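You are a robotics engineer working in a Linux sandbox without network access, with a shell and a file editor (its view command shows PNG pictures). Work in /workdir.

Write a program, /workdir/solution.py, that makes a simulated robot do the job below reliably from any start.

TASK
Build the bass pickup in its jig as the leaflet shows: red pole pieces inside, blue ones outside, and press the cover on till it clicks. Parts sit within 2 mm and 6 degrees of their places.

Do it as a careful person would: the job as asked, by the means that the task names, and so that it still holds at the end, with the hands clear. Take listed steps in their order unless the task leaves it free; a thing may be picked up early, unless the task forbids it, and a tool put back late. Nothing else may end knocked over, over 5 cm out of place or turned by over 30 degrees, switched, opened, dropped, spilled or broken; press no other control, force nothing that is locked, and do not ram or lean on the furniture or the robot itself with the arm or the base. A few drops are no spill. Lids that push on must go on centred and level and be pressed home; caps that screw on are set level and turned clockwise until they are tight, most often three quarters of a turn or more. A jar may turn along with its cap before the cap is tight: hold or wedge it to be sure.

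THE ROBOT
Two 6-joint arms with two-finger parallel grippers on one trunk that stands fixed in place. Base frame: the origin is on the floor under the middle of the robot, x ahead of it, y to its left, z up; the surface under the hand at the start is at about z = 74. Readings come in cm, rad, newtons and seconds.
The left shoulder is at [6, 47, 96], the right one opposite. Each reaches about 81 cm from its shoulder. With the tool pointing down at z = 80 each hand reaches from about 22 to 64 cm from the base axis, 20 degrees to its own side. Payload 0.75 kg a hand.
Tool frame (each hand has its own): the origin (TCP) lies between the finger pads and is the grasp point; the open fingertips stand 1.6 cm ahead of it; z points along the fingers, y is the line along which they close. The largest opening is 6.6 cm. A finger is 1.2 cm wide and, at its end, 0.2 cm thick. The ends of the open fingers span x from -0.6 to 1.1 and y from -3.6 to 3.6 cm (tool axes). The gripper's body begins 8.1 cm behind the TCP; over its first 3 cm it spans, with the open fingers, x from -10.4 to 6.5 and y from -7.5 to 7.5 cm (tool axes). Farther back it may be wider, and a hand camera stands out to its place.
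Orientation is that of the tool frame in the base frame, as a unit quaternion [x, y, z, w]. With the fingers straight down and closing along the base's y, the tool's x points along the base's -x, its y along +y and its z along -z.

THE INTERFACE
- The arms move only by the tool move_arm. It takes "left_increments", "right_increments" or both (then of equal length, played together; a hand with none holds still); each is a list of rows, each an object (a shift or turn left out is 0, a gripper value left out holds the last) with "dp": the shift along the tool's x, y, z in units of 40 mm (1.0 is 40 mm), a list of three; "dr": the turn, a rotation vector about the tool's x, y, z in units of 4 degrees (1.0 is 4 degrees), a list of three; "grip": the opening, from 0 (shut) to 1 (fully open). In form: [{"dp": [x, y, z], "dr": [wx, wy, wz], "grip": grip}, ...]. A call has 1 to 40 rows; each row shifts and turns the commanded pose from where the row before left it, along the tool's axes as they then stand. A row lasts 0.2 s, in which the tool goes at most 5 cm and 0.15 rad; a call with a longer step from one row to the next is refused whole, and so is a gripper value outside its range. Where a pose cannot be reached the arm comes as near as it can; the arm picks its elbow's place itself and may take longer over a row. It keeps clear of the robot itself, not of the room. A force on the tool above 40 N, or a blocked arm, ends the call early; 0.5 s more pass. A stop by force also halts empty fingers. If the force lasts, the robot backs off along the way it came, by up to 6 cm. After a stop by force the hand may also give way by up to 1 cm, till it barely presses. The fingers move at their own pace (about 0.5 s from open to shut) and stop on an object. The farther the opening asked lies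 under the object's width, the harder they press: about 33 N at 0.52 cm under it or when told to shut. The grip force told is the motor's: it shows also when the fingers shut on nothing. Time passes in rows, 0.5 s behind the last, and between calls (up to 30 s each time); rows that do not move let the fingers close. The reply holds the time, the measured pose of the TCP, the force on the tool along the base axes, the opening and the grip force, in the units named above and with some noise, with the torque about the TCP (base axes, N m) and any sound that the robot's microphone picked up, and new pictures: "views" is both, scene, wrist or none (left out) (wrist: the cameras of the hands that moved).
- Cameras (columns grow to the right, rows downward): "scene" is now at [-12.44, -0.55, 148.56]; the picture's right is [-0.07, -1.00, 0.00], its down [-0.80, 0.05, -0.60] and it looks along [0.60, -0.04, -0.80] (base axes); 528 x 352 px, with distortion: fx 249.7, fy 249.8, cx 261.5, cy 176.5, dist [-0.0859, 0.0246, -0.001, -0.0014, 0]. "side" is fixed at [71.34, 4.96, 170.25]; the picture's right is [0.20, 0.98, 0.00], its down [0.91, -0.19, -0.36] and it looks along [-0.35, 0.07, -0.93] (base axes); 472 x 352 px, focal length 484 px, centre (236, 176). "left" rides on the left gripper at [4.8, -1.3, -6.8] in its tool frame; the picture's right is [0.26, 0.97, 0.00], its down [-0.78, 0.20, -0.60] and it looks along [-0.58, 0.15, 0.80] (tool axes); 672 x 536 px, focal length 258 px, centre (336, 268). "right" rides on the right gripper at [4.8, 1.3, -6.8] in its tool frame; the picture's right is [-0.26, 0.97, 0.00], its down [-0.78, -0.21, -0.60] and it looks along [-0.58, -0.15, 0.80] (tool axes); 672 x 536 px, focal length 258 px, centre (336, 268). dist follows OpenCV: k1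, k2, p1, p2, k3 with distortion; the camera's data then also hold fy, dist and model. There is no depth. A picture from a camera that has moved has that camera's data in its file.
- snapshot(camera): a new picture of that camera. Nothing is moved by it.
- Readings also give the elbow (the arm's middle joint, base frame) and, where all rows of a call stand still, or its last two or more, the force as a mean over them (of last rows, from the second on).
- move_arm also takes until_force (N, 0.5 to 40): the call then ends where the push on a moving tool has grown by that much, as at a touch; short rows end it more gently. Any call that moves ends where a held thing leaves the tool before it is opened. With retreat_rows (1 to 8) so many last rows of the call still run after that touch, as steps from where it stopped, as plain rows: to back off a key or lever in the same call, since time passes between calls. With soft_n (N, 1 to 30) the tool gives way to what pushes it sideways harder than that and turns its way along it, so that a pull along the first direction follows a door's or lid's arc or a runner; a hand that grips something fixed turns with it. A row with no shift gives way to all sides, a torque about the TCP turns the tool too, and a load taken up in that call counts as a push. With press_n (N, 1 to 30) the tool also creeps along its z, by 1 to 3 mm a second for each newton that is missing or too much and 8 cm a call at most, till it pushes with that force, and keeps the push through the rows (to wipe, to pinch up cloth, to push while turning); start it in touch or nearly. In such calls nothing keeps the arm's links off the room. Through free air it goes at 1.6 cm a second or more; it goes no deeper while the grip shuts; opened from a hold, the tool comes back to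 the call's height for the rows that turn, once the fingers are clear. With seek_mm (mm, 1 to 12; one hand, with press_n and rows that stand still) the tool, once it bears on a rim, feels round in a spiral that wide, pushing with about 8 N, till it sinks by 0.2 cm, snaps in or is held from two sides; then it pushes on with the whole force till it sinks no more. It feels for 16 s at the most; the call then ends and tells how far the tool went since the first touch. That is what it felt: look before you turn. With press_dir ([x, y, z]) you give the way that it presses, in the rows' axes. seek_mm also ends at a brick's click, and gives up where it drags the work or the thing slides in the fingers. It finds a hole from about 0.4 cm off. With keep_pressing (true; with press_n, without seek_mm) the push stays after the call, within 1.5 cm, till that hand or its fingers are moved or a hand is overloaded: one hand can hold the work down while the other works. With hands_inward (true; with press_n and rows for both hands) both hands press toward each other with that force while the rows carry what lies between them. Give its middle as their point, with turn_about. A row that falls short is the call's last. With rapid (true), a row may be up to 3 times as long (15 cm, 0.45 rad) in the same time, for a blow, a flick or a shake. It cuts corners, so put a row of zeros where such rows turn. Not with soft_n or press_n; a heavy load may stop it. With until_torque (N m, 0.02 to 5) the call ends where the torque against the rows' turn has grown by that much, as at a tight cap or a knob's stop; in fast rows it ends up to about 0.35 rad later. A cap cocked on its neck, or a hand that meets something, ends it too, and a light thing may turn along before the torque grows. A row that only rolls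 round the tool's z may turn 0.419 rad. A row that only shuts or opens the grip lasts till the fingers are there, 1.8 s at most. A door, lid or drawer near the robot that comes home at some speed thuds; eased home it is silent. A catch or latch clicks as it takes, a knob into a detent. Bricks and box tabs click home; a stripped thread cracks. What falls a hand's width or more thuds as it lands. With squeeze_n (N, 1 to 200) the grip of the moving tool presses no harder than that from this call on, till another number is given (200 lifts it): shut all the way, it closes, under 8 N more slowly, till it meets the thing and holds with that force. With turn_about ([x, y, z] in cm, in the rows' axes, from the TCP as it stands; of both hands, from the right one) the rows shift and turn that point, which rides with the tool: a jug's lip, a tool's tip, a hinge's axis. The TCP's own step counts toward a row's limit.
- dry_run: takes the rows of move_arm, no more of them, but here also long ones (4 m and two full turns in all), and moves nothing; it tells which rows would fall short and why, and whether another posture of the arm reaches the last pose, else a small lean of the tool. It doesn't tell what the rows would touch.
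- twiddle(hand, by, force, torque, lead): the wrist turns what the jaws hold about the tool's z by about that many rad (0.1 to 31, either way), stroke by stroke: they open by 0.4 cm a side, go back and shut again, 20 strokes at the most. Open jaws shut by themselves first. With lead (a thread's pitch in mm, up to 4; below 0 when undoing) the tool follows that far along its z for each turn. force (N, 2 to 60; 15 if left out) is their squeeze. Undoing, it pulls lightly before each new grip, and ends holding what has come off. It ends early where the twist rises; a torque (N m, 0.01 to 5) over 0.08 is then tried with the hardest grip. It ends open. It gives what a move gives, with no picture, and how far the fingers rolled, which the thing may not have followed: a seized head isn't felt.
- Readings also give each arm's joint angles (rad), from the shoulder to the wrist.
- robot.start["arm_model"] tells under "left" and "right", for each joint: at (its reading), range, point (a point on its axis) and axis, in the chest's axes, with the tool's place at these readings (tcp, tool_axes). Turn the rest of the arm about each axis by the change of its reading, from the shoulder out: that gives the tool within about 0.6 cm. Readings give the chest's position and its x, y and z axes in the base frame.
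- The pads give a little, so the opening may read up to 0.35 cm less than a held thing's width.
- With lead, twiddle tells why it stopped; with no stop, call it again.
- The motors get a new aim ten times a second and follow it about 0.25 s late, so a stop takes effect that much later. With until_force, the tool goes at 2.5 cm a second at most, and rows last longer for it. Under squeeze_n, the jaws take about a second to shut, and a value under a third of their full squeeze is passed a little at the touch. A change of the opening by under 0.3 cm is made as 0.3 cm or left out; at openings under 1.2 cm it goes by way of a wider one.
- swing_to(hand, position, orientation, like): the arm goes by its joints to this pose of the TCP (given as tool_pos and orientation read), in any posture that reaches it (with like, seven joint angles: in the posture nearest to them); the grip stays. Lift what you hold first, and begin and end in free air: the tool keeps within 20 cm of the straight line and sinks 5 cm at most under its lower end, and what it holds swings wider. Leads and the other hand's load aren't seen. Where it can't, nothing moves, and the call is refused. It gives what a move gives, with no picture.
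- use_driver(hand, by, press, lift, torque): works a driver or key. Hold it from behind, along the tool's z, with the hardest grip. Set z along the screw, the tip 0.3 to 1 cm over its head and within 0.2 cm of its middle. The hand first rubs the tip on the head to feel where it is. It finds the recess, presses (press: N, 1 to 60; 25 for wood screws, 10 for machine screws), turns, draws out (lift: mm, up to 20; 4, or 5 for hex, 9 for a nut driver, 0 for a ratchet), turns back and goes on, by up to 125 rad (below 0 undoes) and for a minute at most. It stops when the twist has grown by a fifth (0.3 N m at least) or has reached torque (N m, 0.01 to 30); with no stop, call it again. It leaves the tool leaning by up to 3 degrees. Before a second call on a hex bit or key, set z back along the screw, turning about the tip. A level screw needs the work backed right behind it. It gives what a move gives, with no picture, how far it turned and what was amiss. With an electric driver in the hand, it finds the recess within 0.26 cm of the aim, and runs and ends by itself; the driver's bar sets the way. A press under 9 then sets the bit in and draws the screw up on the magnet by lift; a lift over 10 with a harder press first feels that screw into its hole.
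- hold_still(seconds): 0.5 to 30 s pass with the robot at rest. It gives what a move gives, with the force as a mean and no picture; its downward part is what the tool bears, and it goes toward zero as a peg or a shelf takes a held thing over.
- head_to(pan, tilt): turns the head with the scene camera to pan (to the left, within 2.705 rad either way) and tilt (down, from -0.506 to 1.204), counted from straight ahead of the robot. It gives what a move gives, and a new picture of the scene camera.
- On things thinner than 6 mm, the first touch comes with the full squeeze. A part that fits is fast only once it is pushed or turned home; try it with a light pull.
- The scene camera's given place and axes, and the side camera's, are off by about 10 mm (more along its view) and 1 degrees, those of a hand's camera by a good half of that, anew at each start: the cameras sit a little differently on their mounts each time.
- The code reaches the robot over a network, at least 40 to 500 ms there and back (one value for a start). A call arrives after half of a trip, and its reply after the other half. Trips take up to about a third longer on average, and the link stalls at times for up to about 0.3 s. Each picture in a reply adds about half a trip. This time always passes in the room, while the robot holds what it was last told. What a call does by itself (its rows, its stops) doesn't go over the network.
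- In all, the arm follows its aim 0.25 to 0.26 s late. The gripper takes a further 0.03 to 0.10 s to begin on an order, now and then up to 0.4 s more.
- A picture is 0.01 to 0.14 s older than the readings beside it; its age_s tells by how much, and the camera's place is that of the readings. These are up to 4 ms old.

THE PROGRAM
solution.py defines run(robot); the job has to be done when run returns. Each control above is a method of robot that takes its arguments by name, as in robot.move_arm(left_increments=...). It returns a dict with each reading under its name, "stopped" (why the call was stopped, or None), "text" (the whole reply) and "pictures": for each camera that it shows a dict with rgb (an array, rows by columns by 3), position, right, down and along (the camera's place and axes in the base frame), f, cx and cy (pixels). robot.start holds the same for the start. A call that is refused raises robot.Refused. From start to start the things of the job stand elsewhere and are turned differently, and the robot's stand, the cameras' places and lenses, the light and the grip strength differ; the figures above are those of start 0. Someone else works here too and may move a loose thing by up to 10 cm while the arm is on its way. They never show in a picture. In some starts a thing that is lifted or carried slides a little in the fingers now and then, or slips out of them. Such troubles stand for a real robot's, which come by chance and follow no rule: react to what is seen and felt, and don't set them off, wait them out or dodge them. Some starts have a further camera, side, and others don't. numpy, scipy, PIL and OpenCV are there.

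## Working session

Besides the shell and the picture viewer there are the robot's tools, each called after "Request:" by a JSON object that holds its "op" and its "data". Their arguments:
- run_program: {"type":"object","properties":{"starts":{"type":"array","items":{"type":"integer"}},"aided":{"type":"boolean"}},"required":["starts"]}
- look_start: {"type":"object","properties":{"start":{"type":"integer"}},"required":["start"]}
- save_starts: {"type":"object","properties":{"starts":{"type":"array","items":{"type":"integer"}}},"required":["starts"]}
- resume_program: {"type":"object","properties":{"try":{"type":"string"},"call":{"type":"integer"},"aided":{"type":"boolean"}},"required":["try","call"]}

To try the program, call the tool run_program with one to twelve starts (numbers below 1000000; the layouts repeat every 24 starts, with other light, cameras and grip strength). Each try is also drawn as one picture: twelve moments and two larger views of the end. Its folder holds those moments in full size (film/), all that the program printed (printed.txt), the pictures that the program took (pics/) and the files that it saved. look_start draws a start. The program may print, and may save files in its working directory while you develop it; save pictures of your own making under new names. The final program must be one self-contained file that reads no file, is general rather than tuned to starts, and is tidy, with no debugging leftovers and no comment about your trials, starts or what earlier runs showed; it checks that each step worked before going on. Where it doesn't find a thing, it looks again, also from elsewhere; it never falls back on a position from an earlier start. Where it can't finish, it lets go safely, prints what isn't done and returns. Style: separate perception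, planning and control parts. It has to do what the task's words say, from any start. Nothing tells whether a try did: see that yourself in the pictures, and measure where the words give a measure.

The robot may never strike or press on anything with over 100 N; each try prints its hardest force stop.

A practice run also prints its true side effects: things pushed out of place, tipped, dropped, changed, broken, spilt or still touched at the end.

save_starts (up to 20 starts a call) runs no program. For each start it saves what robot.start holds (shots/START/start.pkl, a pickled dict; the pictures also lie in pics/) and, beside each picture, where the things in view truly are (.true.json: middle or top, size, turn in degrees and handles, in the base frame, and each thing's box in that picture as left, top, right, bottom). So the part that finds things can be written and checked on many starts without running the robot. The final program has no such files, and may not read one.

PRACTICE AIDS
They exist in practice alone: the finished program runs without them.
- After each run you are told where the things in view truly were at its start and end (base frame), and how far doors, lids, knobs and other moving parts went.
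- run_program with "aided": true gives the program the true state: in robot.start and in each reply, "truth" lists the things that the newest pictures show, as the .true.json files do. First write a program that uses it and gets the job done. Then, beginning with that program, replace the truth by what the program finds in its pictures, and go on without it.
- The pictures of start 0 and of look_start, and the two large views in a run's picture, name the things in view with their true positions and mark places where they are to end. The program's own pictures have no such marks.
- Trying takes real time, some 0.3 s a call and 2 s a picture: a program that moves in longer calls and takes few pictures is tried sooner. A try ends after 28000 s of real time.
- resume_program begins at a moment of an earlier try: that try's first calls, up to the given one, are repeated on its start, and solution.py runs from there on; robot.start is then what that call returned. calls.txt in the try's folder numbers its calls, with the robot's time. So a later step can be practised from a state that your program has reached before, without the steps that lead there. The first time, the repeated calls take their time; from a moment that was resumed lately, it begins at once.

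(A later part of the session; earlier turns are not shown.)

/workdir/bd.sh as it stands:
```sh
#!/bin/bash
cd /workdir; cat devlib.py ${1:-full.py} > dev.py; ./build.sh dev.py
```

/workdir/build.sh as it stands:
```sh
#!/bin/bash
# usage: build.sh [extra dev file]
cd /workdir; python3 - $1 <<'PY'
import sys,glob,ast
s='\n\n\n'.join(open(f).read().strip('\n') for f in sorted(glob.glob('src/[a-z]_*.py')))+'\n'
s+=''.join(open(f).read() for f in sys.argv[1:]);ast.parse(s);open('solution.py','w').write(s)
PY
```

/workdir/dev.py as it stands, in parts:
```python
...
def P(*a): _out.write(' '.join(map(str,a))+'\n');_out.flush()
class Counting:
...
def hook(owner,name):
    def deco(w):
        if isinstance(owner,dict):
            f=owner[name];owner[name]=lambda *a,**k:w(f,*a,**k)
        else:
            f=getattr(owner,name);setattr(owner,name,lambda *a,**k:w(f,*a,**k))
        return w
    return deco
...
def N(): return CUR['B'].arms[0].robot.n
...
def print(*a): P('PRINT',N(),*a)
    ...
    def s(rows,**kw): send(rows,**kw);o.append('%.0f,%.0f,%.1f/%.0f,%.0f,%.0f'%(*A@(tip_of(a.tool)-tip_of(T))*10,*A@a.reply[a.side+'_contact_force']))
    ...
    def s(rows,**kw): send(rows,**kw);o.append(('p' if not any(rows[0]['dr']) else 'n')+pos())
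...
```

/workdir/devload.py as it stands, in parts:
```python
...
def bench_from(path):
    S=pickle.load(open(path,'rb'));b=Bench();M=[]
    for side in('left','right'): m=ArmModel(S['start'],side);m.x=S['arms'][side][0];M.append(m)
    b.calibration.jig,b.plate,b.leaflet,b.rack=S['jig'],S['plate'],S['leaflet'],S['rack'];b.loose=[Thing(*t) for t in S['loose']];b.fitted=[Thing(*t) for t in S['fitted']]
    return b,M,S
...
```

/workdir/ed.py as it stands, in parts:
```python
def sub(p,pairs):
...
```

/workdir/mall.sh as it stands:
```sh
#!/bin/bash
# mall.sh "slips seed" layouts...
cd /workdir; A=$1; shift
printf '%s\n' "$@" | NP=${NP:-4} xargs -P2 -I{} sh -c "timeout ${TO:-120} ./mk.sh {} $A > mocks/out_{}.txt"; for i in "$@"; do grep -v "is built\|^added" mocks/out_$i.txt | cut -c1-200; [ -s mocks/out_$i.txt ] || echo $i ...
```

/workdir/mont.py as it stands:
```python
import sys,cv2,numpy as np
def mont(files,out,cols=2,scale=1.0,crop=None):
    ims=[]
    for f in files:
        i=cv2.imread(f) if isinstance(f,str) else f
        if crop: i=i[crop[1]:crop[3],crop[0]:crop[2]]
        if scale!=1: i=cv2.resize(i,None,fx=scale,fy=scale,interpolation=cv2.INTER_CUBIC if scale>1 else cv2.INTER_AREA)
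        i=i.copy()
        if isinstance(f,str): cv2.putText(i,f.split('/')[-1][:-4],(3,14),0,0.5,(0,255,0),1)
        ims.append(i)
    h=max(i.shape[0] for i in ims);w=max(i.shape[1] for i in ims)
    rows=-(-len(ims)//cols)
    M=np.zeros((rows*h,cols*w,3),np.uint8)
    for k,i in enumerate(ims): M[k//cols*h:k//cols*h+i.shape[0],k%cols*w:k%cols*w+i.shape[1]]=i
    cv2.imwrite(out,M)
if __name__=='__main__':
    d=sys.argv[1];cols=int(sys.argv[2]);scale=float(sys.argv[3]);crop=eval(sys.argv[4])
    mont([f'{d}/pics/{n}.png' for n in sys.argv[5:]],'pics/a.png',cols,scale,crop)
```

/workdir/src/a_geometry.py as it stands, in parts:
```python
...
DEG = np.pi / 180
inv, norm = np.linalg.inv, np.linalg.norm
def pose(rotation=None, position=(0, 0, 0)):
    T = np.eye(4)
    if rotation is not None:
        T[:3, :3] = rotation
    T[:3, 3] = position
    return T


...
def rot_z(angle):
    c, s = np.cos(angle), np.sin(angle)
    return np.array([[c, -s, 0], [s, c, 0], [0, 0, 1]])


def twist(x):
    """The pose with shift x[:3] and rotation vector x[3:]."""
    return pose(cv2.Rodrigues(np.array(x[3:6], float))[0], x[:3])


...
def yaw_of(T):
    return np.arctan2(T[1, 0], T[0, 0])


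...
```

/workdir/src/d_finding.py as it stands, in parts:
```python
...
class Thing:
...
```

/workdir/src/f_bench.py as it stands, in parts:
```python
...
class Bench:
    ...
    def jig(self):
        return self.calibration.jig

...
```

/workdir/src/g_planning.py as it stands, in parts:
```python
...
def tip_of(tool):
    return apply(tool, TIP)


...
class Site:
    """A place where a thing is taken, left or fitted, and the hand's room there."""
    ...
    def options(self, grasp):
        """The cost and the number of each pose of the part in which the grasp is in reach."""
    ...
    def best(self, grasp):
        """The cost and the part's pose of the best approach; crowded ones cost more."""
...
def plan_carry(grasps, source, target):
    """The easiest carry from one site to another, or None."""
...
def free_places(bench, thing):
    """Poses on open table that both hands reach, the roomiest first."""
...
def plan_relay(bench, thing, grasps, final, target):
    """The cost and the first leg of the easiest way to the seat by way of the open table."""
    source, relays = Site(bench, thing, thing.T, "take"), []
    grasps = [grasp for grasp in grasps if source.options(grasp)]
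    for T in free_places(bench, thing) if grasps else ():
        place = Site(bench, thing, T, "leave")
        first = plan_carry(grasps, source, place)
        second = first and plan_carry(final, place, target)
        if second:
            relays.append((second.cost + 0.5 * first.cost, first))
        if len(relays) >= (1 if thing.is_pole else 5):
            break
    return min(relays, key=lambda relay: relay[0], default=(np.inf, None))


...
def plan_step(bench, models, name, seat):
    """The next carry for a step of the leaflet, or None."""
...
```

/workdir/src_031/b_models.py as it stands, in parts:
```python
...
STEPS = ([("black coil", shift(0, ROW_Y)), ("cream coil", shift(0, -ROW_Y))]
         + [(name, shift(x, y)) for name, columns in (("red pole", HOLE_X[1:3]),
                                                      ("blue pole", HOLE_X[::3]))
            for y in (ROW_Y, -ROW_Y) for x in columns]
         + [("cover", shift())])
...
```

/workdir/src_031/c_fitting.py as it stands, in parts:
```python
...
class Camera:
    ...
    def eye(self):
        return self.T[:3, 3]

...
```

```bash
cd /workdir && grep -E "PRINT|MOCK|search|PLAN|checkpoint" mocks/9_1/dev.txt | cut -c1-260 | tail -42; echo; grep -E "PRINT|MOCK|search|PLAN|checkpoint" mocks/4_1/dev.txt | cut -c1-260 | tail -22; cat mock.py
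```

```text
PLAN 250 red pole [45.07  9.12] seat L  lean -27 off 0.0 cost 1.1 span 55.5 57.3 (0.4s)
PRINT 253 Trying again: the red pole needs another grasp.
checkpoint 253 t=473 17:53:18
PLAN 253 red pole [64.22 15.92] seat L  lean -30 off 0.0 cost 1.9 span 56.5 56.5 (0.5s)
checkpoint 293 t=519 17:53:20
PLAN 293 red pole [46.16 20.08] seat L  lean -45 off 0.0 cost 3.1 span 40.2 57.2 (0.8s)
MOCK dropped red pole [43.98 25.31 74.46]
PRINT 311 Trying again: the red pole slipped out of the fingers.
checkpoint 311 t=540 17:53:22
search 1 calls 311 313 missing [] blup(43.5,-6.2) blup(46.0,-15.6) covo(53.1,-36.5) blup(44.6,7.8) blup(70.2,17.6) redp(54.3,-0.1,L) redp(46.9,7.6,L) redp(43.0,25.1) leaflet [ 69.47 -13.78] rack [50.96 18.47]
PLAN 313 red pole [43.02 25.10] seat L  lean -42 off 0.0 cost 3.0 span 54.5 57.7 (0.4s)
PRINT 315 Trying again: the red pole needs another grasp.
checkpoint 315 t=550 17:53:23
PLAN 315 red pole [46.92  7.59] [38.00  1.04] L  lean -90 off -0.3 cost 7.2 span 56.7 56.1 (1.0s)
checkpoint 355 t=597 17:53:25
PLAN 355 red pole [43.98 25.29] [32.00  0.00] L  lean -48 off 0.1 cost 5.6 span 35.8 43.9 (0.4s)
checkpoint 395 t=644 17:53:27
PLAN 395 red pole [32.07 -0.09] seat R  lean -27 off 0.0 cost 1.1 span 47.1 57.4 (0.1s)
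checkpoint 437 t=691 17:53:28
PLAN 437 red pole [38.06  0.98] [38.00  0.00] R  lean -48 off 0.1 cost 5.6 span 45.8 54.1 (0.4s)
PRINT 439 Trying again: the red pole is not where it was.
checkpoint 439 t=698 17:53:29
search 1 calls 439 441 missing [] blup(43.5,-6.2) blup(46.0,-15.6) covo(53.1,-36.5) blup(44.6,7.8) blup(70.2,17.6) redp(54.3,-0.1,L) redp(38.1,1.0,L) leaflet [ 69.47 -13.78] rack [50.96 18.47]
PLAN 441 red pole [38.06  0.97] [38.00  0.00] L  lean -48 off 0.1 cost 5.4 span 54.0 48.2 (0.5s)
checkpoint 481 t=757 17:53:32
PLAN 481 red pole [38.06 -0.05] seat L  lean -24 off 0.0 cost 0.7 span 51.7 56.5 (0.1s)
checkpoint 530 t=804 17:53:33
PLAN none red pole blup(43.5,-6.2) blup(46.0,-15.6) covo(53.1,-36.5) blup(44.6,7.8) blup(70.2,17.6) redp(54.3,-0.1,L)
PRINT 530 Trying again: no red pole is in reach.
checkpoint 530 t=804 17:53:33
search 1 calls 530 532 missing [] blup(43.5,-6.2) blup(46.0,-15.6) covo(53.1,-36.5) blup(44.6,7.8) blup(70.2,17.6) redp(54.3,-0.1,L) leaflet [ 69.47 -13.78] rack [50.96 18.47]
PLAN none red pole blup(43.5,-6.2) blup(46.0,-15.6) covo(53.1,-36.5) blup(44.6,7.8) blup(70.2,17.6) redp(54.3,-0.1,L)
PRINT 532 Trying again: no red pole is in reach.
checkpoint 532 t=806 17:53:34
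search 1 calls 532 534 missing [] blup(43.5,-6.2) blup(46.0,-15.6) covo(53.1,-36.5) blup(44.6,7.8) blup(70.2,17.6) redp(54.3,-0.0,L) leaflet [ 69.47 -13.78] rack [50.96 18.47]
PLAN none red pole blup(43.5,-6.2) blup(46.0,-15.6) covo(53.1,-36.5) blup(44.6,7.8) blup(70.2,17.6) redp(54.3,-0.0,L)
PRINT 534 Trying again: no red pole is in reach.
checkpoint 534 t=814 17:53:35
search 1 calls 534 536 missing [] blup(43.5,-6.2) blup(46.0,-15.6) covo(53.1,-36.5) blup(44.6,7.8) blup(70.2,17.6) redp(54.4,0.0,L) leaflet [ 69.47 -13.78] rack [50.96 18.47]
PLAN none red pole blup(43.5,-6.2) blup(46.0,-15.6) covo(53.1,-36.5) blup(44.6,7.8) blup(70.2,17.6) redp(54.4,0.0,L)
PRINT 536 Trying again: no red pole is in reach.
PRINT 536 Stopped: the red pole could not be fitted. Not fitted: red pole, blue pole, blue pole, blue pole, blue pole, cover.

checkpoint 44 t=134 17:52:54
search 11 calls 44 49 missing [] redp(49.0,-8.2) redp(59.9,-28.9) covo(42.3,-15.8) blac(53.1,-22.3) redp(53.3,13.2) redp(46.6,17.4) blup(59.8,29.8) blup(53.4,29.2) blup(50.7,33.2) blup(36.8,26.3) crec(38.1,12.5) leaflet [62.22 -2.88] rack [51.00 23.42]
PLAN 49 black coil [ 53.07 -22.35] seat R  lean -45 off 2.0 cost 7.0 span 37.1 58.5 (0.1s)
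MOCK dropped black coil [ 53.40 -23.18  74.00]
PRINT 71 Trying again: the black coil slipped out of the fingers.
checkpoint 71 t=172 17:52:58
search 1 calls 71 74 missing [] redp(49.1,-8.4) redp(59.9,-28.9) covo(42.3,-15.8) redp(53.3,13.2) redp(46.6,17.4) blup(59.8,29.8) blup(53.4,29.2) blup(50.7,33.2) blup(36.8,26.3) crec(38.1,12.5) blac(53.3,-23.2) leaflet [62.22 -2.88] rack [51.00 23.42]
PLAN 74 black coil [ 53.35 -23.22] seat R  lean -45 off 2.0 cost 6.2 span 43.8 58.5 (0.1s)
MOCK dropped black coil [47.86 -6.78 74.00]
PRINT 98 Trying again: the black coil slipped out of the fingers.
checkpoint 98 t=222 17:53:00
search 1 calls 98 100 missing [] redp(49.1,-8.4) redp(59.9,-29.0) covo(42.3,-15.8) redp(53.3,13.2) redp(46.6,17.4) blup(59.8,29.8) blup(53.4,29.2) blup(50.7,33.2) blup(36.8,26.3) crec(38.1,12.5) blac(47.7,-6.8) leaflet [62.22 -2.88] rack [51.00 23.42]
PLAN 100 black coil [47.74 -6.80] seat L  lean -33 off 0.0 cost 1.6 span 57.5 55.8 (0.0s)
MOCK dropped black coil [46.42  3.62 74.00]
PRINT 122 Trying again: the black coil slipped out of the fingers.
checkpoint 122 t=260 17:53:03
search 1 calls 122 124 missing [] redp(49.1,-8.4) redp(59.9,-29.0) covo(42.3,-15.8) redp(53.3,13.2) redp(46.6,17.3) blup(59.8,29.8) blup(53.4,29.2) blup(50.7,33.2) blup(36.8,26.3) crec(38.1,12.5) blac(46.4,3.6) leaflet [62.22 -2.88] rack [51.00 23.42]
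"""Crude offline stand-in for the robot: kinematics, gravity onto supports, flat-shaded pictures."""
import sys,os,json,glob,pickle
os.environ['OMP_NUM_THREADS']=os.environ['OPENBLAS_NUM_THREADS']='1'
exec(compile(open('/workdir/solution.py').read(),'solution.py','exec'))
cv2.setNumThreads(1)
COL={'black coil':(62,60,64),'cream coil':(200,190,165),'cover':(80,80,82),'red pole':(190,70,70),'blue pole':(65,95,165)}
class Mock:
    class Refused(Exception): pass
    def __init__(s,n,slips=0.0,seed=0):
        s.rng=np.random.default_rng(n+seed*100);s.start=pickle.load(open(f'/workdir/shots/{n}/start.pkl','rb'));s.t=0;s.slips=slips
        TT={}
        for f in glob.glob(f'/workdir/shots/{n}/pics/*.true.json'):
            for t in json.load(open(f))['things']: TT[(t['name'],tuple(t['centre']))]=t
        s.things=[];s.leaflet=None
        for (name,c),t in TT.items():
            k=next((k for k in COL if k in name),None)
            if k:
                T=pose(rot_z(t['yaw']*DEG),(c[0],c[1],t['foot_top_z'][0]))
                if t['tilt']>45: T=pose(rot_z(85*DEG)@rot_y(np.pi/2),(c[0],c[1],74.46))@shift(z=-.93)
                s.things.append(Thing(k,T))
            if 'baseplate' in name: s.jig=pose(rot_z(-np.pi/2),(c[0],c[1],75.7))
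            if 'leaflet' in name: s.leaflet=pose(rot_z(t['yaw']*DEG),(c[0],c[1],74))@shift(y=-8.6)
        for k,m in (Counter(n for n,_ in STEPS)-Counter(t.name for t in s.things)).items():
            for i in range(m): s.things.append(Thing(k,shift(60+3*i,-25-4*len(k)%7,74)));sys.stdout.write('added %s\n'%k)
        if s.leaflet is None: s.leaflet=s.jig@shift(0,18,-1.7)
        s.rack=s.jig@shift(-18.5,-1,-1.7);s.seated=[];s.clicked=False;s.hits=set();s.A={}
        s.fix=[b.moved(s.jig) for b in(Solid.box((-7.1,7.1),(-4.3,4.3),(-1.7,-.6)),Solid.box((-5.8,5.8),(-3.7,3.7),(-.6,-.001)))]+[RACK_FLANGE.moved(s.rack),RACK.solid.moved(s.rack)]
        for side in('left','right'):
            m=ArmModel(s.start,side);m.x=s.rng.normal(size=14)*np.r_[.6,.2,.2,2,1.5,1.5,[0]*3,[.4]*3,0,0]*DEG;m.x[6:9]=s.rng.normal(size=3)*.3
            s.A[side]=dict(m=m,cmd=m.chain.at_start,q=m.chain.inverse(m.chain.at_start),o=6.6,held=None)
    def floor(s,th,T):
        """height by which a part at T has to rise to rest on things"""
        P=apply(T,th.shape.solid.corners);z=74.0;c=apply(T,th.shape.height/2*UP)
        seat=s.seat_of(th,T)
        if seat is not None: return seat[2,3]+(.14 if th.name=='cover' and not s.clicked else 0)-T[2,3]
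        for b in s.fix+[t.solid for t in s.things if t is not th and not any(a['held'] and a['held'][0] is t for a in s.A.values())]:
            if b.distance(np.r_[c[:2],b.top-.01])<.05: z=max(z,b.top)
        if th.shape is COIL and norm((T-s.jig)[:2,3])<2: z=max(z,75.7+.9)
        return z-P[:,2].min()
    def seat_of(s,th,T):
        for n,S in STEPS:
            S=s.jig@S
            if n==th.name and norm((S-T)[:2,3])<(.09 if th.is_pole else .2)*(3 if T[2,3]-S[2,3]<entry_height(n)-.15 else 1) and tilt_of(T)<.2: return S if th.is_pole else turned_like(S,T)
    def drop(s,th,tumble=False):
        T=th.T
        seat=s.seat_of(th,T)
        if seat is not None: T=seat;s.seated.append(th)
        elif th.is_pole and(tumble or tilt_of(T)>.4): T=pose(rot_z(s.rng.uniform(0,6.3))@rot_y(np.pi/2),T[:3,3]+np.r_[s.rng.normal(size=2)*2*tumble,0])
        else: T=pose(rot_z(yaw_of(T)+tumble*s.rng.normal()*.3),T[:3,3]+np.r_[s.rng.normal(size=2)*tumble,0])
        th.T=raised(T,s.floor(th,T))
    def move_arm(s,left_increments=None,right_increments=None):
        side='left' if left_increments else 'right';a=s.A[side];m=a['m'];stopped=None;text=''
        rows=left_increments or right_increments;assert 1<=len(rows)<=40
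        for r in rows:
            x=np.r_[np.array(r.get('dp',[0,0,0]))*4,np.array(r.get('dr',[0,0,0]))*4*DEG]
            assert norm(x[:3])<=5 and norm(x[3:])<=.15,x
            a['cmd']=a['cmd']@twist(x);qc=m.chain.inverse(a['cmd'])+s.rng.normal(size=6)*.0005*any(x[3:]);s.t+=.2
            lever=m.chain.gravity_levers(qc)[0];mid=np.array([0,16-30*lever,2,0,-2,0])/1000;half=np.array([3,6+11*abs(lever),6,2,3,2])/1000
            q=np.clip(a.get('free',a['q']),qc-mid-half,qc-mid+half);a['free']=q;up=0
            tool=m.tool(q)
            if a['held']: up=s.floor(a['held'][0],tool@a['held'][1])
            elif a['o']<.1:
                p=apply(tool,PRESSING_CORNER)
                for t in s.seated:
                    if t.solid.distance(np.r_[p[:2],t.solid.top-.01])<0: up=max(up,t.solid.top-p[2])
                cov=[t for t in s.seated if t.name=='cover']
                if cov and up>2.5 and not s.clicked: s.clicked=True;text='heard: snap';cov[0].T=raised(cov[0].T,-.14)
            if up>0: q=m.joints_for(raised(tool,up))
            a['q']=q;tool=m.tool(q)
            if a['held']: a['held'][0].T=tool@a['held'][1]
            if 'grip' in r:
                o=r['grip']*6.6
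                if a['held'] and o>a['o']: th=a['held'][0];a['held']=None;s.drop(th)
                if not a['held']:
                    if o<a['o']:
                        for t in s.things:
                            if t not in s.seated and t.solid.distance(apply(tool,[TIP+(x,0,-z) for x in(-.5,0,.5) for z in(0,.4)])).min()<.05+.6*(not t.is_pole)*(abs(tool[:3,1]@t.T[:3,0])>.1) and o<t.shape.width<a['o']:
                                H=inv(tool)@t.T
                                if not t.is_pole: H=H@pose(rot_z(-np.arctan(H[1,0]/H[1,1])))
                                H[1,3]-=apply(H,t.shape.height/2*UP)[1];a['held']=(t,H);o=t.shape.width-.1
                    a['o']=o
            for t in [t for t in s.things if not(a['held'] and a['held'][0] is t)]:
                if norm(t.middle-tool[:3,3])<14 and a['o']>.1 and clearance(tool,a['o'],[t.solid])<-.12: s.hits.add('%s@%s'%(t.name,t.T[:2,3].round()))
            if clearance(tool,a['o'],[TABLE,Solid.box((-50,17),(-99,99),(0,83)),LEAFLET.solid.moved(s.leaflet)]+s.fix)<-.15: s.hits.add('fixture@%s'%tool[:3,3].round(-1))
            if a['held'] and tip_of(tool)[2]>79 and s.rng.random()<s.slips:
                th=a['held'][0];a['held']=None;a['o']=0;s.drop(th,True);stopped='the held thing left the tool';P('MOCK dropped',th.name,th.T[:3,3]);break
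        s.t+=.6
        out=dict(time_s=s.t,stopped=stopped,text=text)
        for k,b in s.A.items():
            T=b['m'].chain.forward(b['q']);out.update({k+'_tool_pos':T[:3,3],k+'_orientation':Rotation.from_matrix(T[:3,:3]).as_quat(),k+'_gripper_width':b['o'],k+'_contact_force':np.zeros(3)})
        return out
    def snapshot(s,camera):
        a=s.A[camera];m=a['m'];tool=m.tool(a['q']);cam=m.camera(tool,a['o']+(PAD_GIVE if a['held'] else 0));K=2
        im=np.full((536*K,672*K,3),125,np.uint8)
        def poly(Pn,c):
            d=(Pn-cam.eye)@cam.T[:3,2]-.3
            if (d<=0).all(): return
            if (d<=0).any(): Pn=np.array(list(Pn[d>0])+[Pn[i]+(Pn[j]-Pn[i])*d[i]/(d[i]-d[j]) for i in np.flatnonzero(d>0) for j in np.flatnonzero(d<=0)])
            u=np.clip((cam.project(Pn)+.5)*K-.5,-9000,9000);cv2.fillConvexPoly(im,cv2.convexHull((u*16).round().astype(np.int32)),[int(v) for v in c],cv2.LINE_8,4)
        def slab(sh,T,c,holes,hc):
            if sh.height>.01: poly(apply(T,sh.solid.corners),np.array(c)*.6)
            poly(apply(T,sh.rim[0]+sh.height*UP),c)
            for x,y,r in holes: poly(apply(T,circle(r,16,x,y)[0]+sh.height*UP),hc)
        poly(apply(s.leaflet,LEAFLET.solid.corners),(190,190,190))
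        poly(s.fix[0].corners,(165,165,168));poly(s.fix[1].corners,(180,180,184));poly(s.fix[2].corners,(150,110,70))
        slab(RACK,s.rack,(190,145,95),[(x,y,.52) for x in(-4.5,-1.5,1.5,4.5) for y in(-2.2,2.2)],(60,45,30));slab(PLATE,s.jig,(200,170,80),[],0)
        covered=any(t.name=='cover' for t in s.seated)
        fingers=lambda:[poly(f.corners,(45,45,45)) for f in cam.screens];held=a['held'] and a['held'][0]
        for t in sorted(s.things,key=lambda t:(t is held,t.solid.top)):
            if t is held and t.is_pole: fingers()
            if t.is_pole:
                sh=t.shape;z0=0 if t not in s.seated else COVER.height if covered else COIL.height
                if z0<sh.band: poly(apply(t.T,np.vstack([sh.ring[0]+z0*UP,sh.ring[0]+sh.band*UP])),(92,92,95))
                poly(apply(t.T,np.vstack([sh.ring[0]+max(z0,sh.band)*UP,sh.ring[0]+sh.height*UP])),COL[t.name])
            elif t.shape is COIL: slab(COIL,t.T,COL[t.name],[(x,0,.475) for x in HOLE_X]+[(x,0,.16) for x in(-PIN_X,PIN_X)],(130,120,100))
            else: slab(COVER,t.T,COL[t.name],[(x,y,.535) for x in HOLE_X for y in(-ROW_Y,ROW_Y)],(30,30,30))
        if not(held and held.is_pole): fingers()
        im=cv2.GaussianBlur(cv2.resize(im,(672,536),interpolation=cv2.INTER_AREA).astype(np.float32),(0,0),.6)+s.rng.normal(size=(536,672,1))*2
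        C=m.chain.forward(a['q'])@m.given_mount;L=m.lens
        return dict(pictures={camera:dict(rgb=im.clip(0,255).astype(np.uint8),position=C[:3,3],right=C[:3,0],down=C[:3,1],along=C[:3,2],f=L['f'],cx=L['cx'],cy=L['cy'])})
if __name__=='__main__':
    n=int(sys.argv[1]);R=Mock(n,float(sys.argv[2]) if len(sys.argv)>2 else 0,int(sys.argv[3]) if len(sys.argv)>3 else 0)
    run(R);sys.stdout.write('%d seated %d click %s t %.0f cpu %.0f hits %s\n'%(n,len(R.seated),R.clicked,R.t,time.process_time(),sorted(R.hits)))
```

```bash
cd /workdir && cat > an18.py <<'EOF'
from devload import *
import cProfile,pstats,signal
b,M,S=bench_from(sys.argv[1]);name,seat=STEPS[len(b.fitted)]
for a in sys.argv[2:]:
    n,x,y,z,yaw=eval(a);b.loose.append(Thing(n,pose(rot_z(yaw*DEG),(x,y,z))))
print([(t.name,t.T[:3,3].round(1),round(yaw_of(t.T)/DEG)) for t in b.loose if t.name==name],b.jig[:3,3])
def stop(*a): raise TimeoutError
signal.signal(signal.SIGALRM,stop);signal.alarm(200)
pr=cProfile.Profile();pr.enable();t=time.time()
try: c=plan_step(b,M,name,seat);print(c and (c.cost,c.to_seat,c.target[:3,3],c.grasp.skew,c.grasp.play))
except TimeoutError: print('timeout')
pr.disable();print(time.time()-t);pstats.Stats(pr).sort_stats('cumtime').print_stats(14)
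EOF
ls mocks/4_1 mocks/9_1; grep -n -B3 -A8 "54.3" mocks/9_1/dev.txt | grep -E "MOCK|PRINT|fitted" | head -5; grep MOCK mocks/9_1/dev.txt; for y in 0 45 90 135; do python3 an18.py mocks/4_1/state_122.pkl "('black coil',46.4,3.6,74,$y)" | grep -v "^$" | cut -c1-150 | head -3; done
```

```text
mocks/4_1:
dev.txt
log.pkl
sheet.png
state_103.pkl
state_122.pkl
state_141.pkl
state_182.pkl
state_203.pkl
state_207.pkl
state_253.pkl
state_294.pkl
state_326.pkl
state_329.pkl
state_363.pkl
state_365.pkl
state_399.pkl
state_421.pkl
state_44.pkl
state_461.pkl
state_500.pkl
state_535.pkl
state_573.pkl
state_58.pkl
state_611.pkl
state_649.pkl
state_71.pkl
state_98.pkl

mocks/9_1:
dev.txt
log.pkl
sheet.png
state_131.pkl
state_151.pkl
state_176.pkl
state_212.pkl
state_230.pkl
state_248.pkl
state_253.pkl
state_293.pkl
state_311.pkl
state_315.pkl
state_355.pkl
state_395.pkl
state_437.pkl
state_439.pkl
state_44.pkl
state_481.pkl
state_530.pkl
state_532.pkl
state_534.pkl
state_86.pkl
46:MOCK dropped red pole [54.34 -0.13 76.16]
48-  fitted 230 red pole None
49-PRINT 230 Trying again: the red pole is not on its seat.
54-MOCK dropped red pole [46.92  7.62 74.46]
56-PRINT 248 Trying again: the red pole slipped out of the fingers.
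MOCK dropped black coil [52.94 -0.92 76.60]
MOCK dropped cream coil [42.92 -2.89 74.00]
MOCK dropped cream coil [49.26 -0.64 75.70]
MOCK dropped red pole [54.34 -0.13 76.16]
MOCK dropped red pole [46.92  7.62 74.46]
MOCK dropped red pole [43.98 25.31 74.46]
[('black coil', array([ 46.40,   3.60,  74.00]), 0)] [ 51.97   5.00  75.70]
(np.float64(0.951303024171207), True, array([ 53.11,   5.00,  75.82]), 0.0, 1.6)
0.07382726669311523
[('black coil', array([ 46.40,   3.60,  74.00]), 45)] [ 51.97   5.00  75.70]
(3.625, False, array([ 38.00,   0.00,  74.00]), 0.0, 1.6)
1.4617035388946533
[('black coil', array([ 46.40,   3.60,  74.00]), 90)] [ 51.97   5.00  75.70]
timeout
200.00093603134155
[('black coil', array([ 46.40,   3.60,  74.00]), 135)] [ 51.97   5.00  75.70]
(3.625, False, array([ 38.00,   0.00,  74.00]), 0.0, 1.6)
1.2926933765411377
```

```bash
cd /workdir && python3 - <<'EOF'
import glob,re
for run in sorted(glob.glob('runs/029_*')+glob.glob('runs/03*_*')):
    name=None;o=[];np_=0
    for l in open(run+'/dev.txt'):
        if l.startswith('PLAN') and 'none' not in l: name=' '.join(l.split()[2:4]);first=True;np_+=1
        m=re.match(r'\s+held (\d+) \[(.*)\|(.*)\]',l)
        if m:
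            d=list(map(float,m[2].split()));r=list(map(float,m[3].split()))
            if max(map(abs,d))>3 or max(map(abs,r))>6: o.append('%s@%s%s[%s|%s]'%(name[:9],m[1],'' if first else '*',m[2],m[3]))
            first=False
        if 'PRINT' in l and 'built' not in l: o.append('<'+l.split(':',1)[-1].strip()[:34]+'>')
    print(run[5:],np_,' '.join(o)[:420])
EOF
```

```text
029_start18 13 red pole@283*[-0.2 -1.1 5.5|-0.0 -2.6 0.0]
029_start26 15 <the blue pole is not where it was.>
029_start30 13 <the black coil is not where it was> red pole@343*[2.8 -0.0 -0.1|-0.2 -7.6 -0.1]
029_start39 15 
029_start44 14 red pole@325[-1.6 0.5 3.3|0.1 0.8 0.0] red pole@353*[-2.1 0.1 2.2|-0.3 6.7 -0.1] blue pole@682[-3.1 -0.1 0.1|-0.3 0.1 -0.1]
029_start5 11 blue pole@403*[2.3 0.4 -0.4|0.2 -6.6 0.1]
029_start8 13 blue pole@488*[5.9 0.5 -2.6|0.0 -16.6 0.1] <the blue pole does not go in.> blue pole@490*[-5.1 0.0 0.7|0.2 15.7 -0.1]
029_start9 12 cover [@556*[2.1 -0.2 -0.2|0.4 -7.4 0.2] <the cover is not on its seat.>
030_start49 14 black coi@143[-3.3 0.0 0.3|0.1 -0.4 0.1] <the black coil is not where it was> cover [@666[-1.6 -0.1 -3.9|0.1 0.0 0.1] cover [38@698[1.2 -0.8 -6.5|-0.3 -0.7 0.2]
030_start52 12 
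030_start55 13 cream coi@95[-5.1 -0.4 0.5|-0.4 0.5 0.2]
030_start59 13 <the blue pole is not where it was.>
030_start60 11 
030_start61 19 <the red pole is not where it was.> <the red pole is not where it was.> <the red pole is not where it was.> <the red pole is not where it was.> <the red pole is not where it was.> <the red pole is not where it was.> <the red pole is not where it was.> <the red pole is not where it was.> <the red pole is not where it was.> <the red pole is not where it was.> <the red pole is not where it was.> <the red pole is not whe
030_start62 11 
030_start64 11 
030_start67 12 <the cover is not where it was.>
030_start69 11 
031_start49 13 
031_start61 11 
031_start72 15 red pole@271*[2.7 -0.2 0.1|-0.1 -8.2 -0.0] red pole@371*[2.5 0.2 -0.2|-0.2 -6.8 -0.0] <the red pole sits badly in the fin> cover [38@734*[2.4 0.2 0.4|0.2 -8.2 0.1]
031_start75 13 <the black coil is not where it was>
031_start82 12 
031_start87 15 <the blue pole is not where it was.> <no black coil is in reach.> black coi@88[-3.4 -1.1 -1.0|0.2 0.1 0.9]
031_start89 12 
031_start92 14 red pole@396*[-2.2 0.1 0.1|-0.0 6.5 -0.0]
031_start94 12 <the blue pole needs another grasp.>
031_start95 11 
```

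```bash
cd /workdir && python3 - <<'EOF'
from ed import sub
sub('g_planning.py',[('''    grasps = [grasp for grasp in grasps if source.options(grasp)]
    for T in free_places(bench, thing) if grasps else ():
        place = Site(bench, thing, T, "leave")
        first = plan_carry(grasps, source, place)
''','''    grasps = [grasp for grasp in grasps if source.options(grasp)]
    if all(source.best(grasp)[0] == np.inf for grasp in grasps):
        return np.inf, None
    for T in free_places(bench, thing):
        place = Site(bench, thing, T, "leave")
        first = plan_carry(grasps, source, place)
''')])
EOF
python3 an18.py mocks/4_1/state_122.pkl "('black coil',46.4,3.6,74,90)" | grep -v "^$" | cut -c1-150 | head -3
cat > drops.py <<'EOF'
_rng=np.random.default_rng(int(time.time()*1e3+os.getpid())%100000);_due={'n':0}
_drops=set(_rng.choice([0,1],1))|set(_rng.choice([2,3,4,5],1))|set(_rng.choice([6,7,8,9],1))|({10} if _rng.random()<.6 else set())
@hook(Arm,'send')
def _(f,a,rows):
    k=len(CUR['B'].bench.fitted)
    if a.load and k in _drops and len(rows)>9 and _due.get('travel'):
        _drops.discard(k);cut=int(_rng.integers(2,len(rows)-3));rest=np.eye(4)
        for r in rows[cut+2:]: rest=rest@twist(np.r_[np.array(r.get('dp',[0,0,0]))*4,np.array(r.get('dr',[0,0,0]))*4*DEG])
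        a.command=a.command@inv(rest);rows=rows[:cut+2];rows[cut]['grip']=min((a.opening+.6)/6.6,1);load,a.load=a.load,None
        f(a,rows);P('MOCK dropping',N(),load.name,tip_of(a.tool));a.load=load;return f(a,[{'grip':0}])
    return f(a,rows)
@hook(Arm,'travel')
def _(f,a,*k,**kw):
    _due['travel']=True
    try: return f(a,*k,**kw)
    finally: _due['travel']=False
EOF
cat drops.py full.py > full_drops.py; ./bd.sh full_drops.py; TO=280 NP=12 ./mall.sh "" 1 7
```

```text
[('black coil', array([ 46.40,   3.60,  74.00]), 90)] [ 51.97   5.00  75.70]
None
28.19601583480835
1 seated 11 click True t 911 cpu 48 hits []
MOCK dropping 76 black coil [50.88 10.57 82.06]
PRINT 79 the black coil is not on its seat.
MOCK dropping 384 blue pole [48.68 10.86 81.12]
PRINT 385 the blue pole slipped out of the fingers.
MOCK dropping 571 cover [41.71 -3.53 80.95]
PRINT 572 the cover slipped out of the fingers.
7 seated 11 click True t 730 cpu 36 hits []
MOCK dropping 118 cream coil [32.48 -5.12 80.95]
PRINT 119 the cream coil slipped out of the fingers.
MOCK dropping 505 cover [38.06 -0.01 80.97]
PRINT 506 the cover slipped out of the fingers.
```

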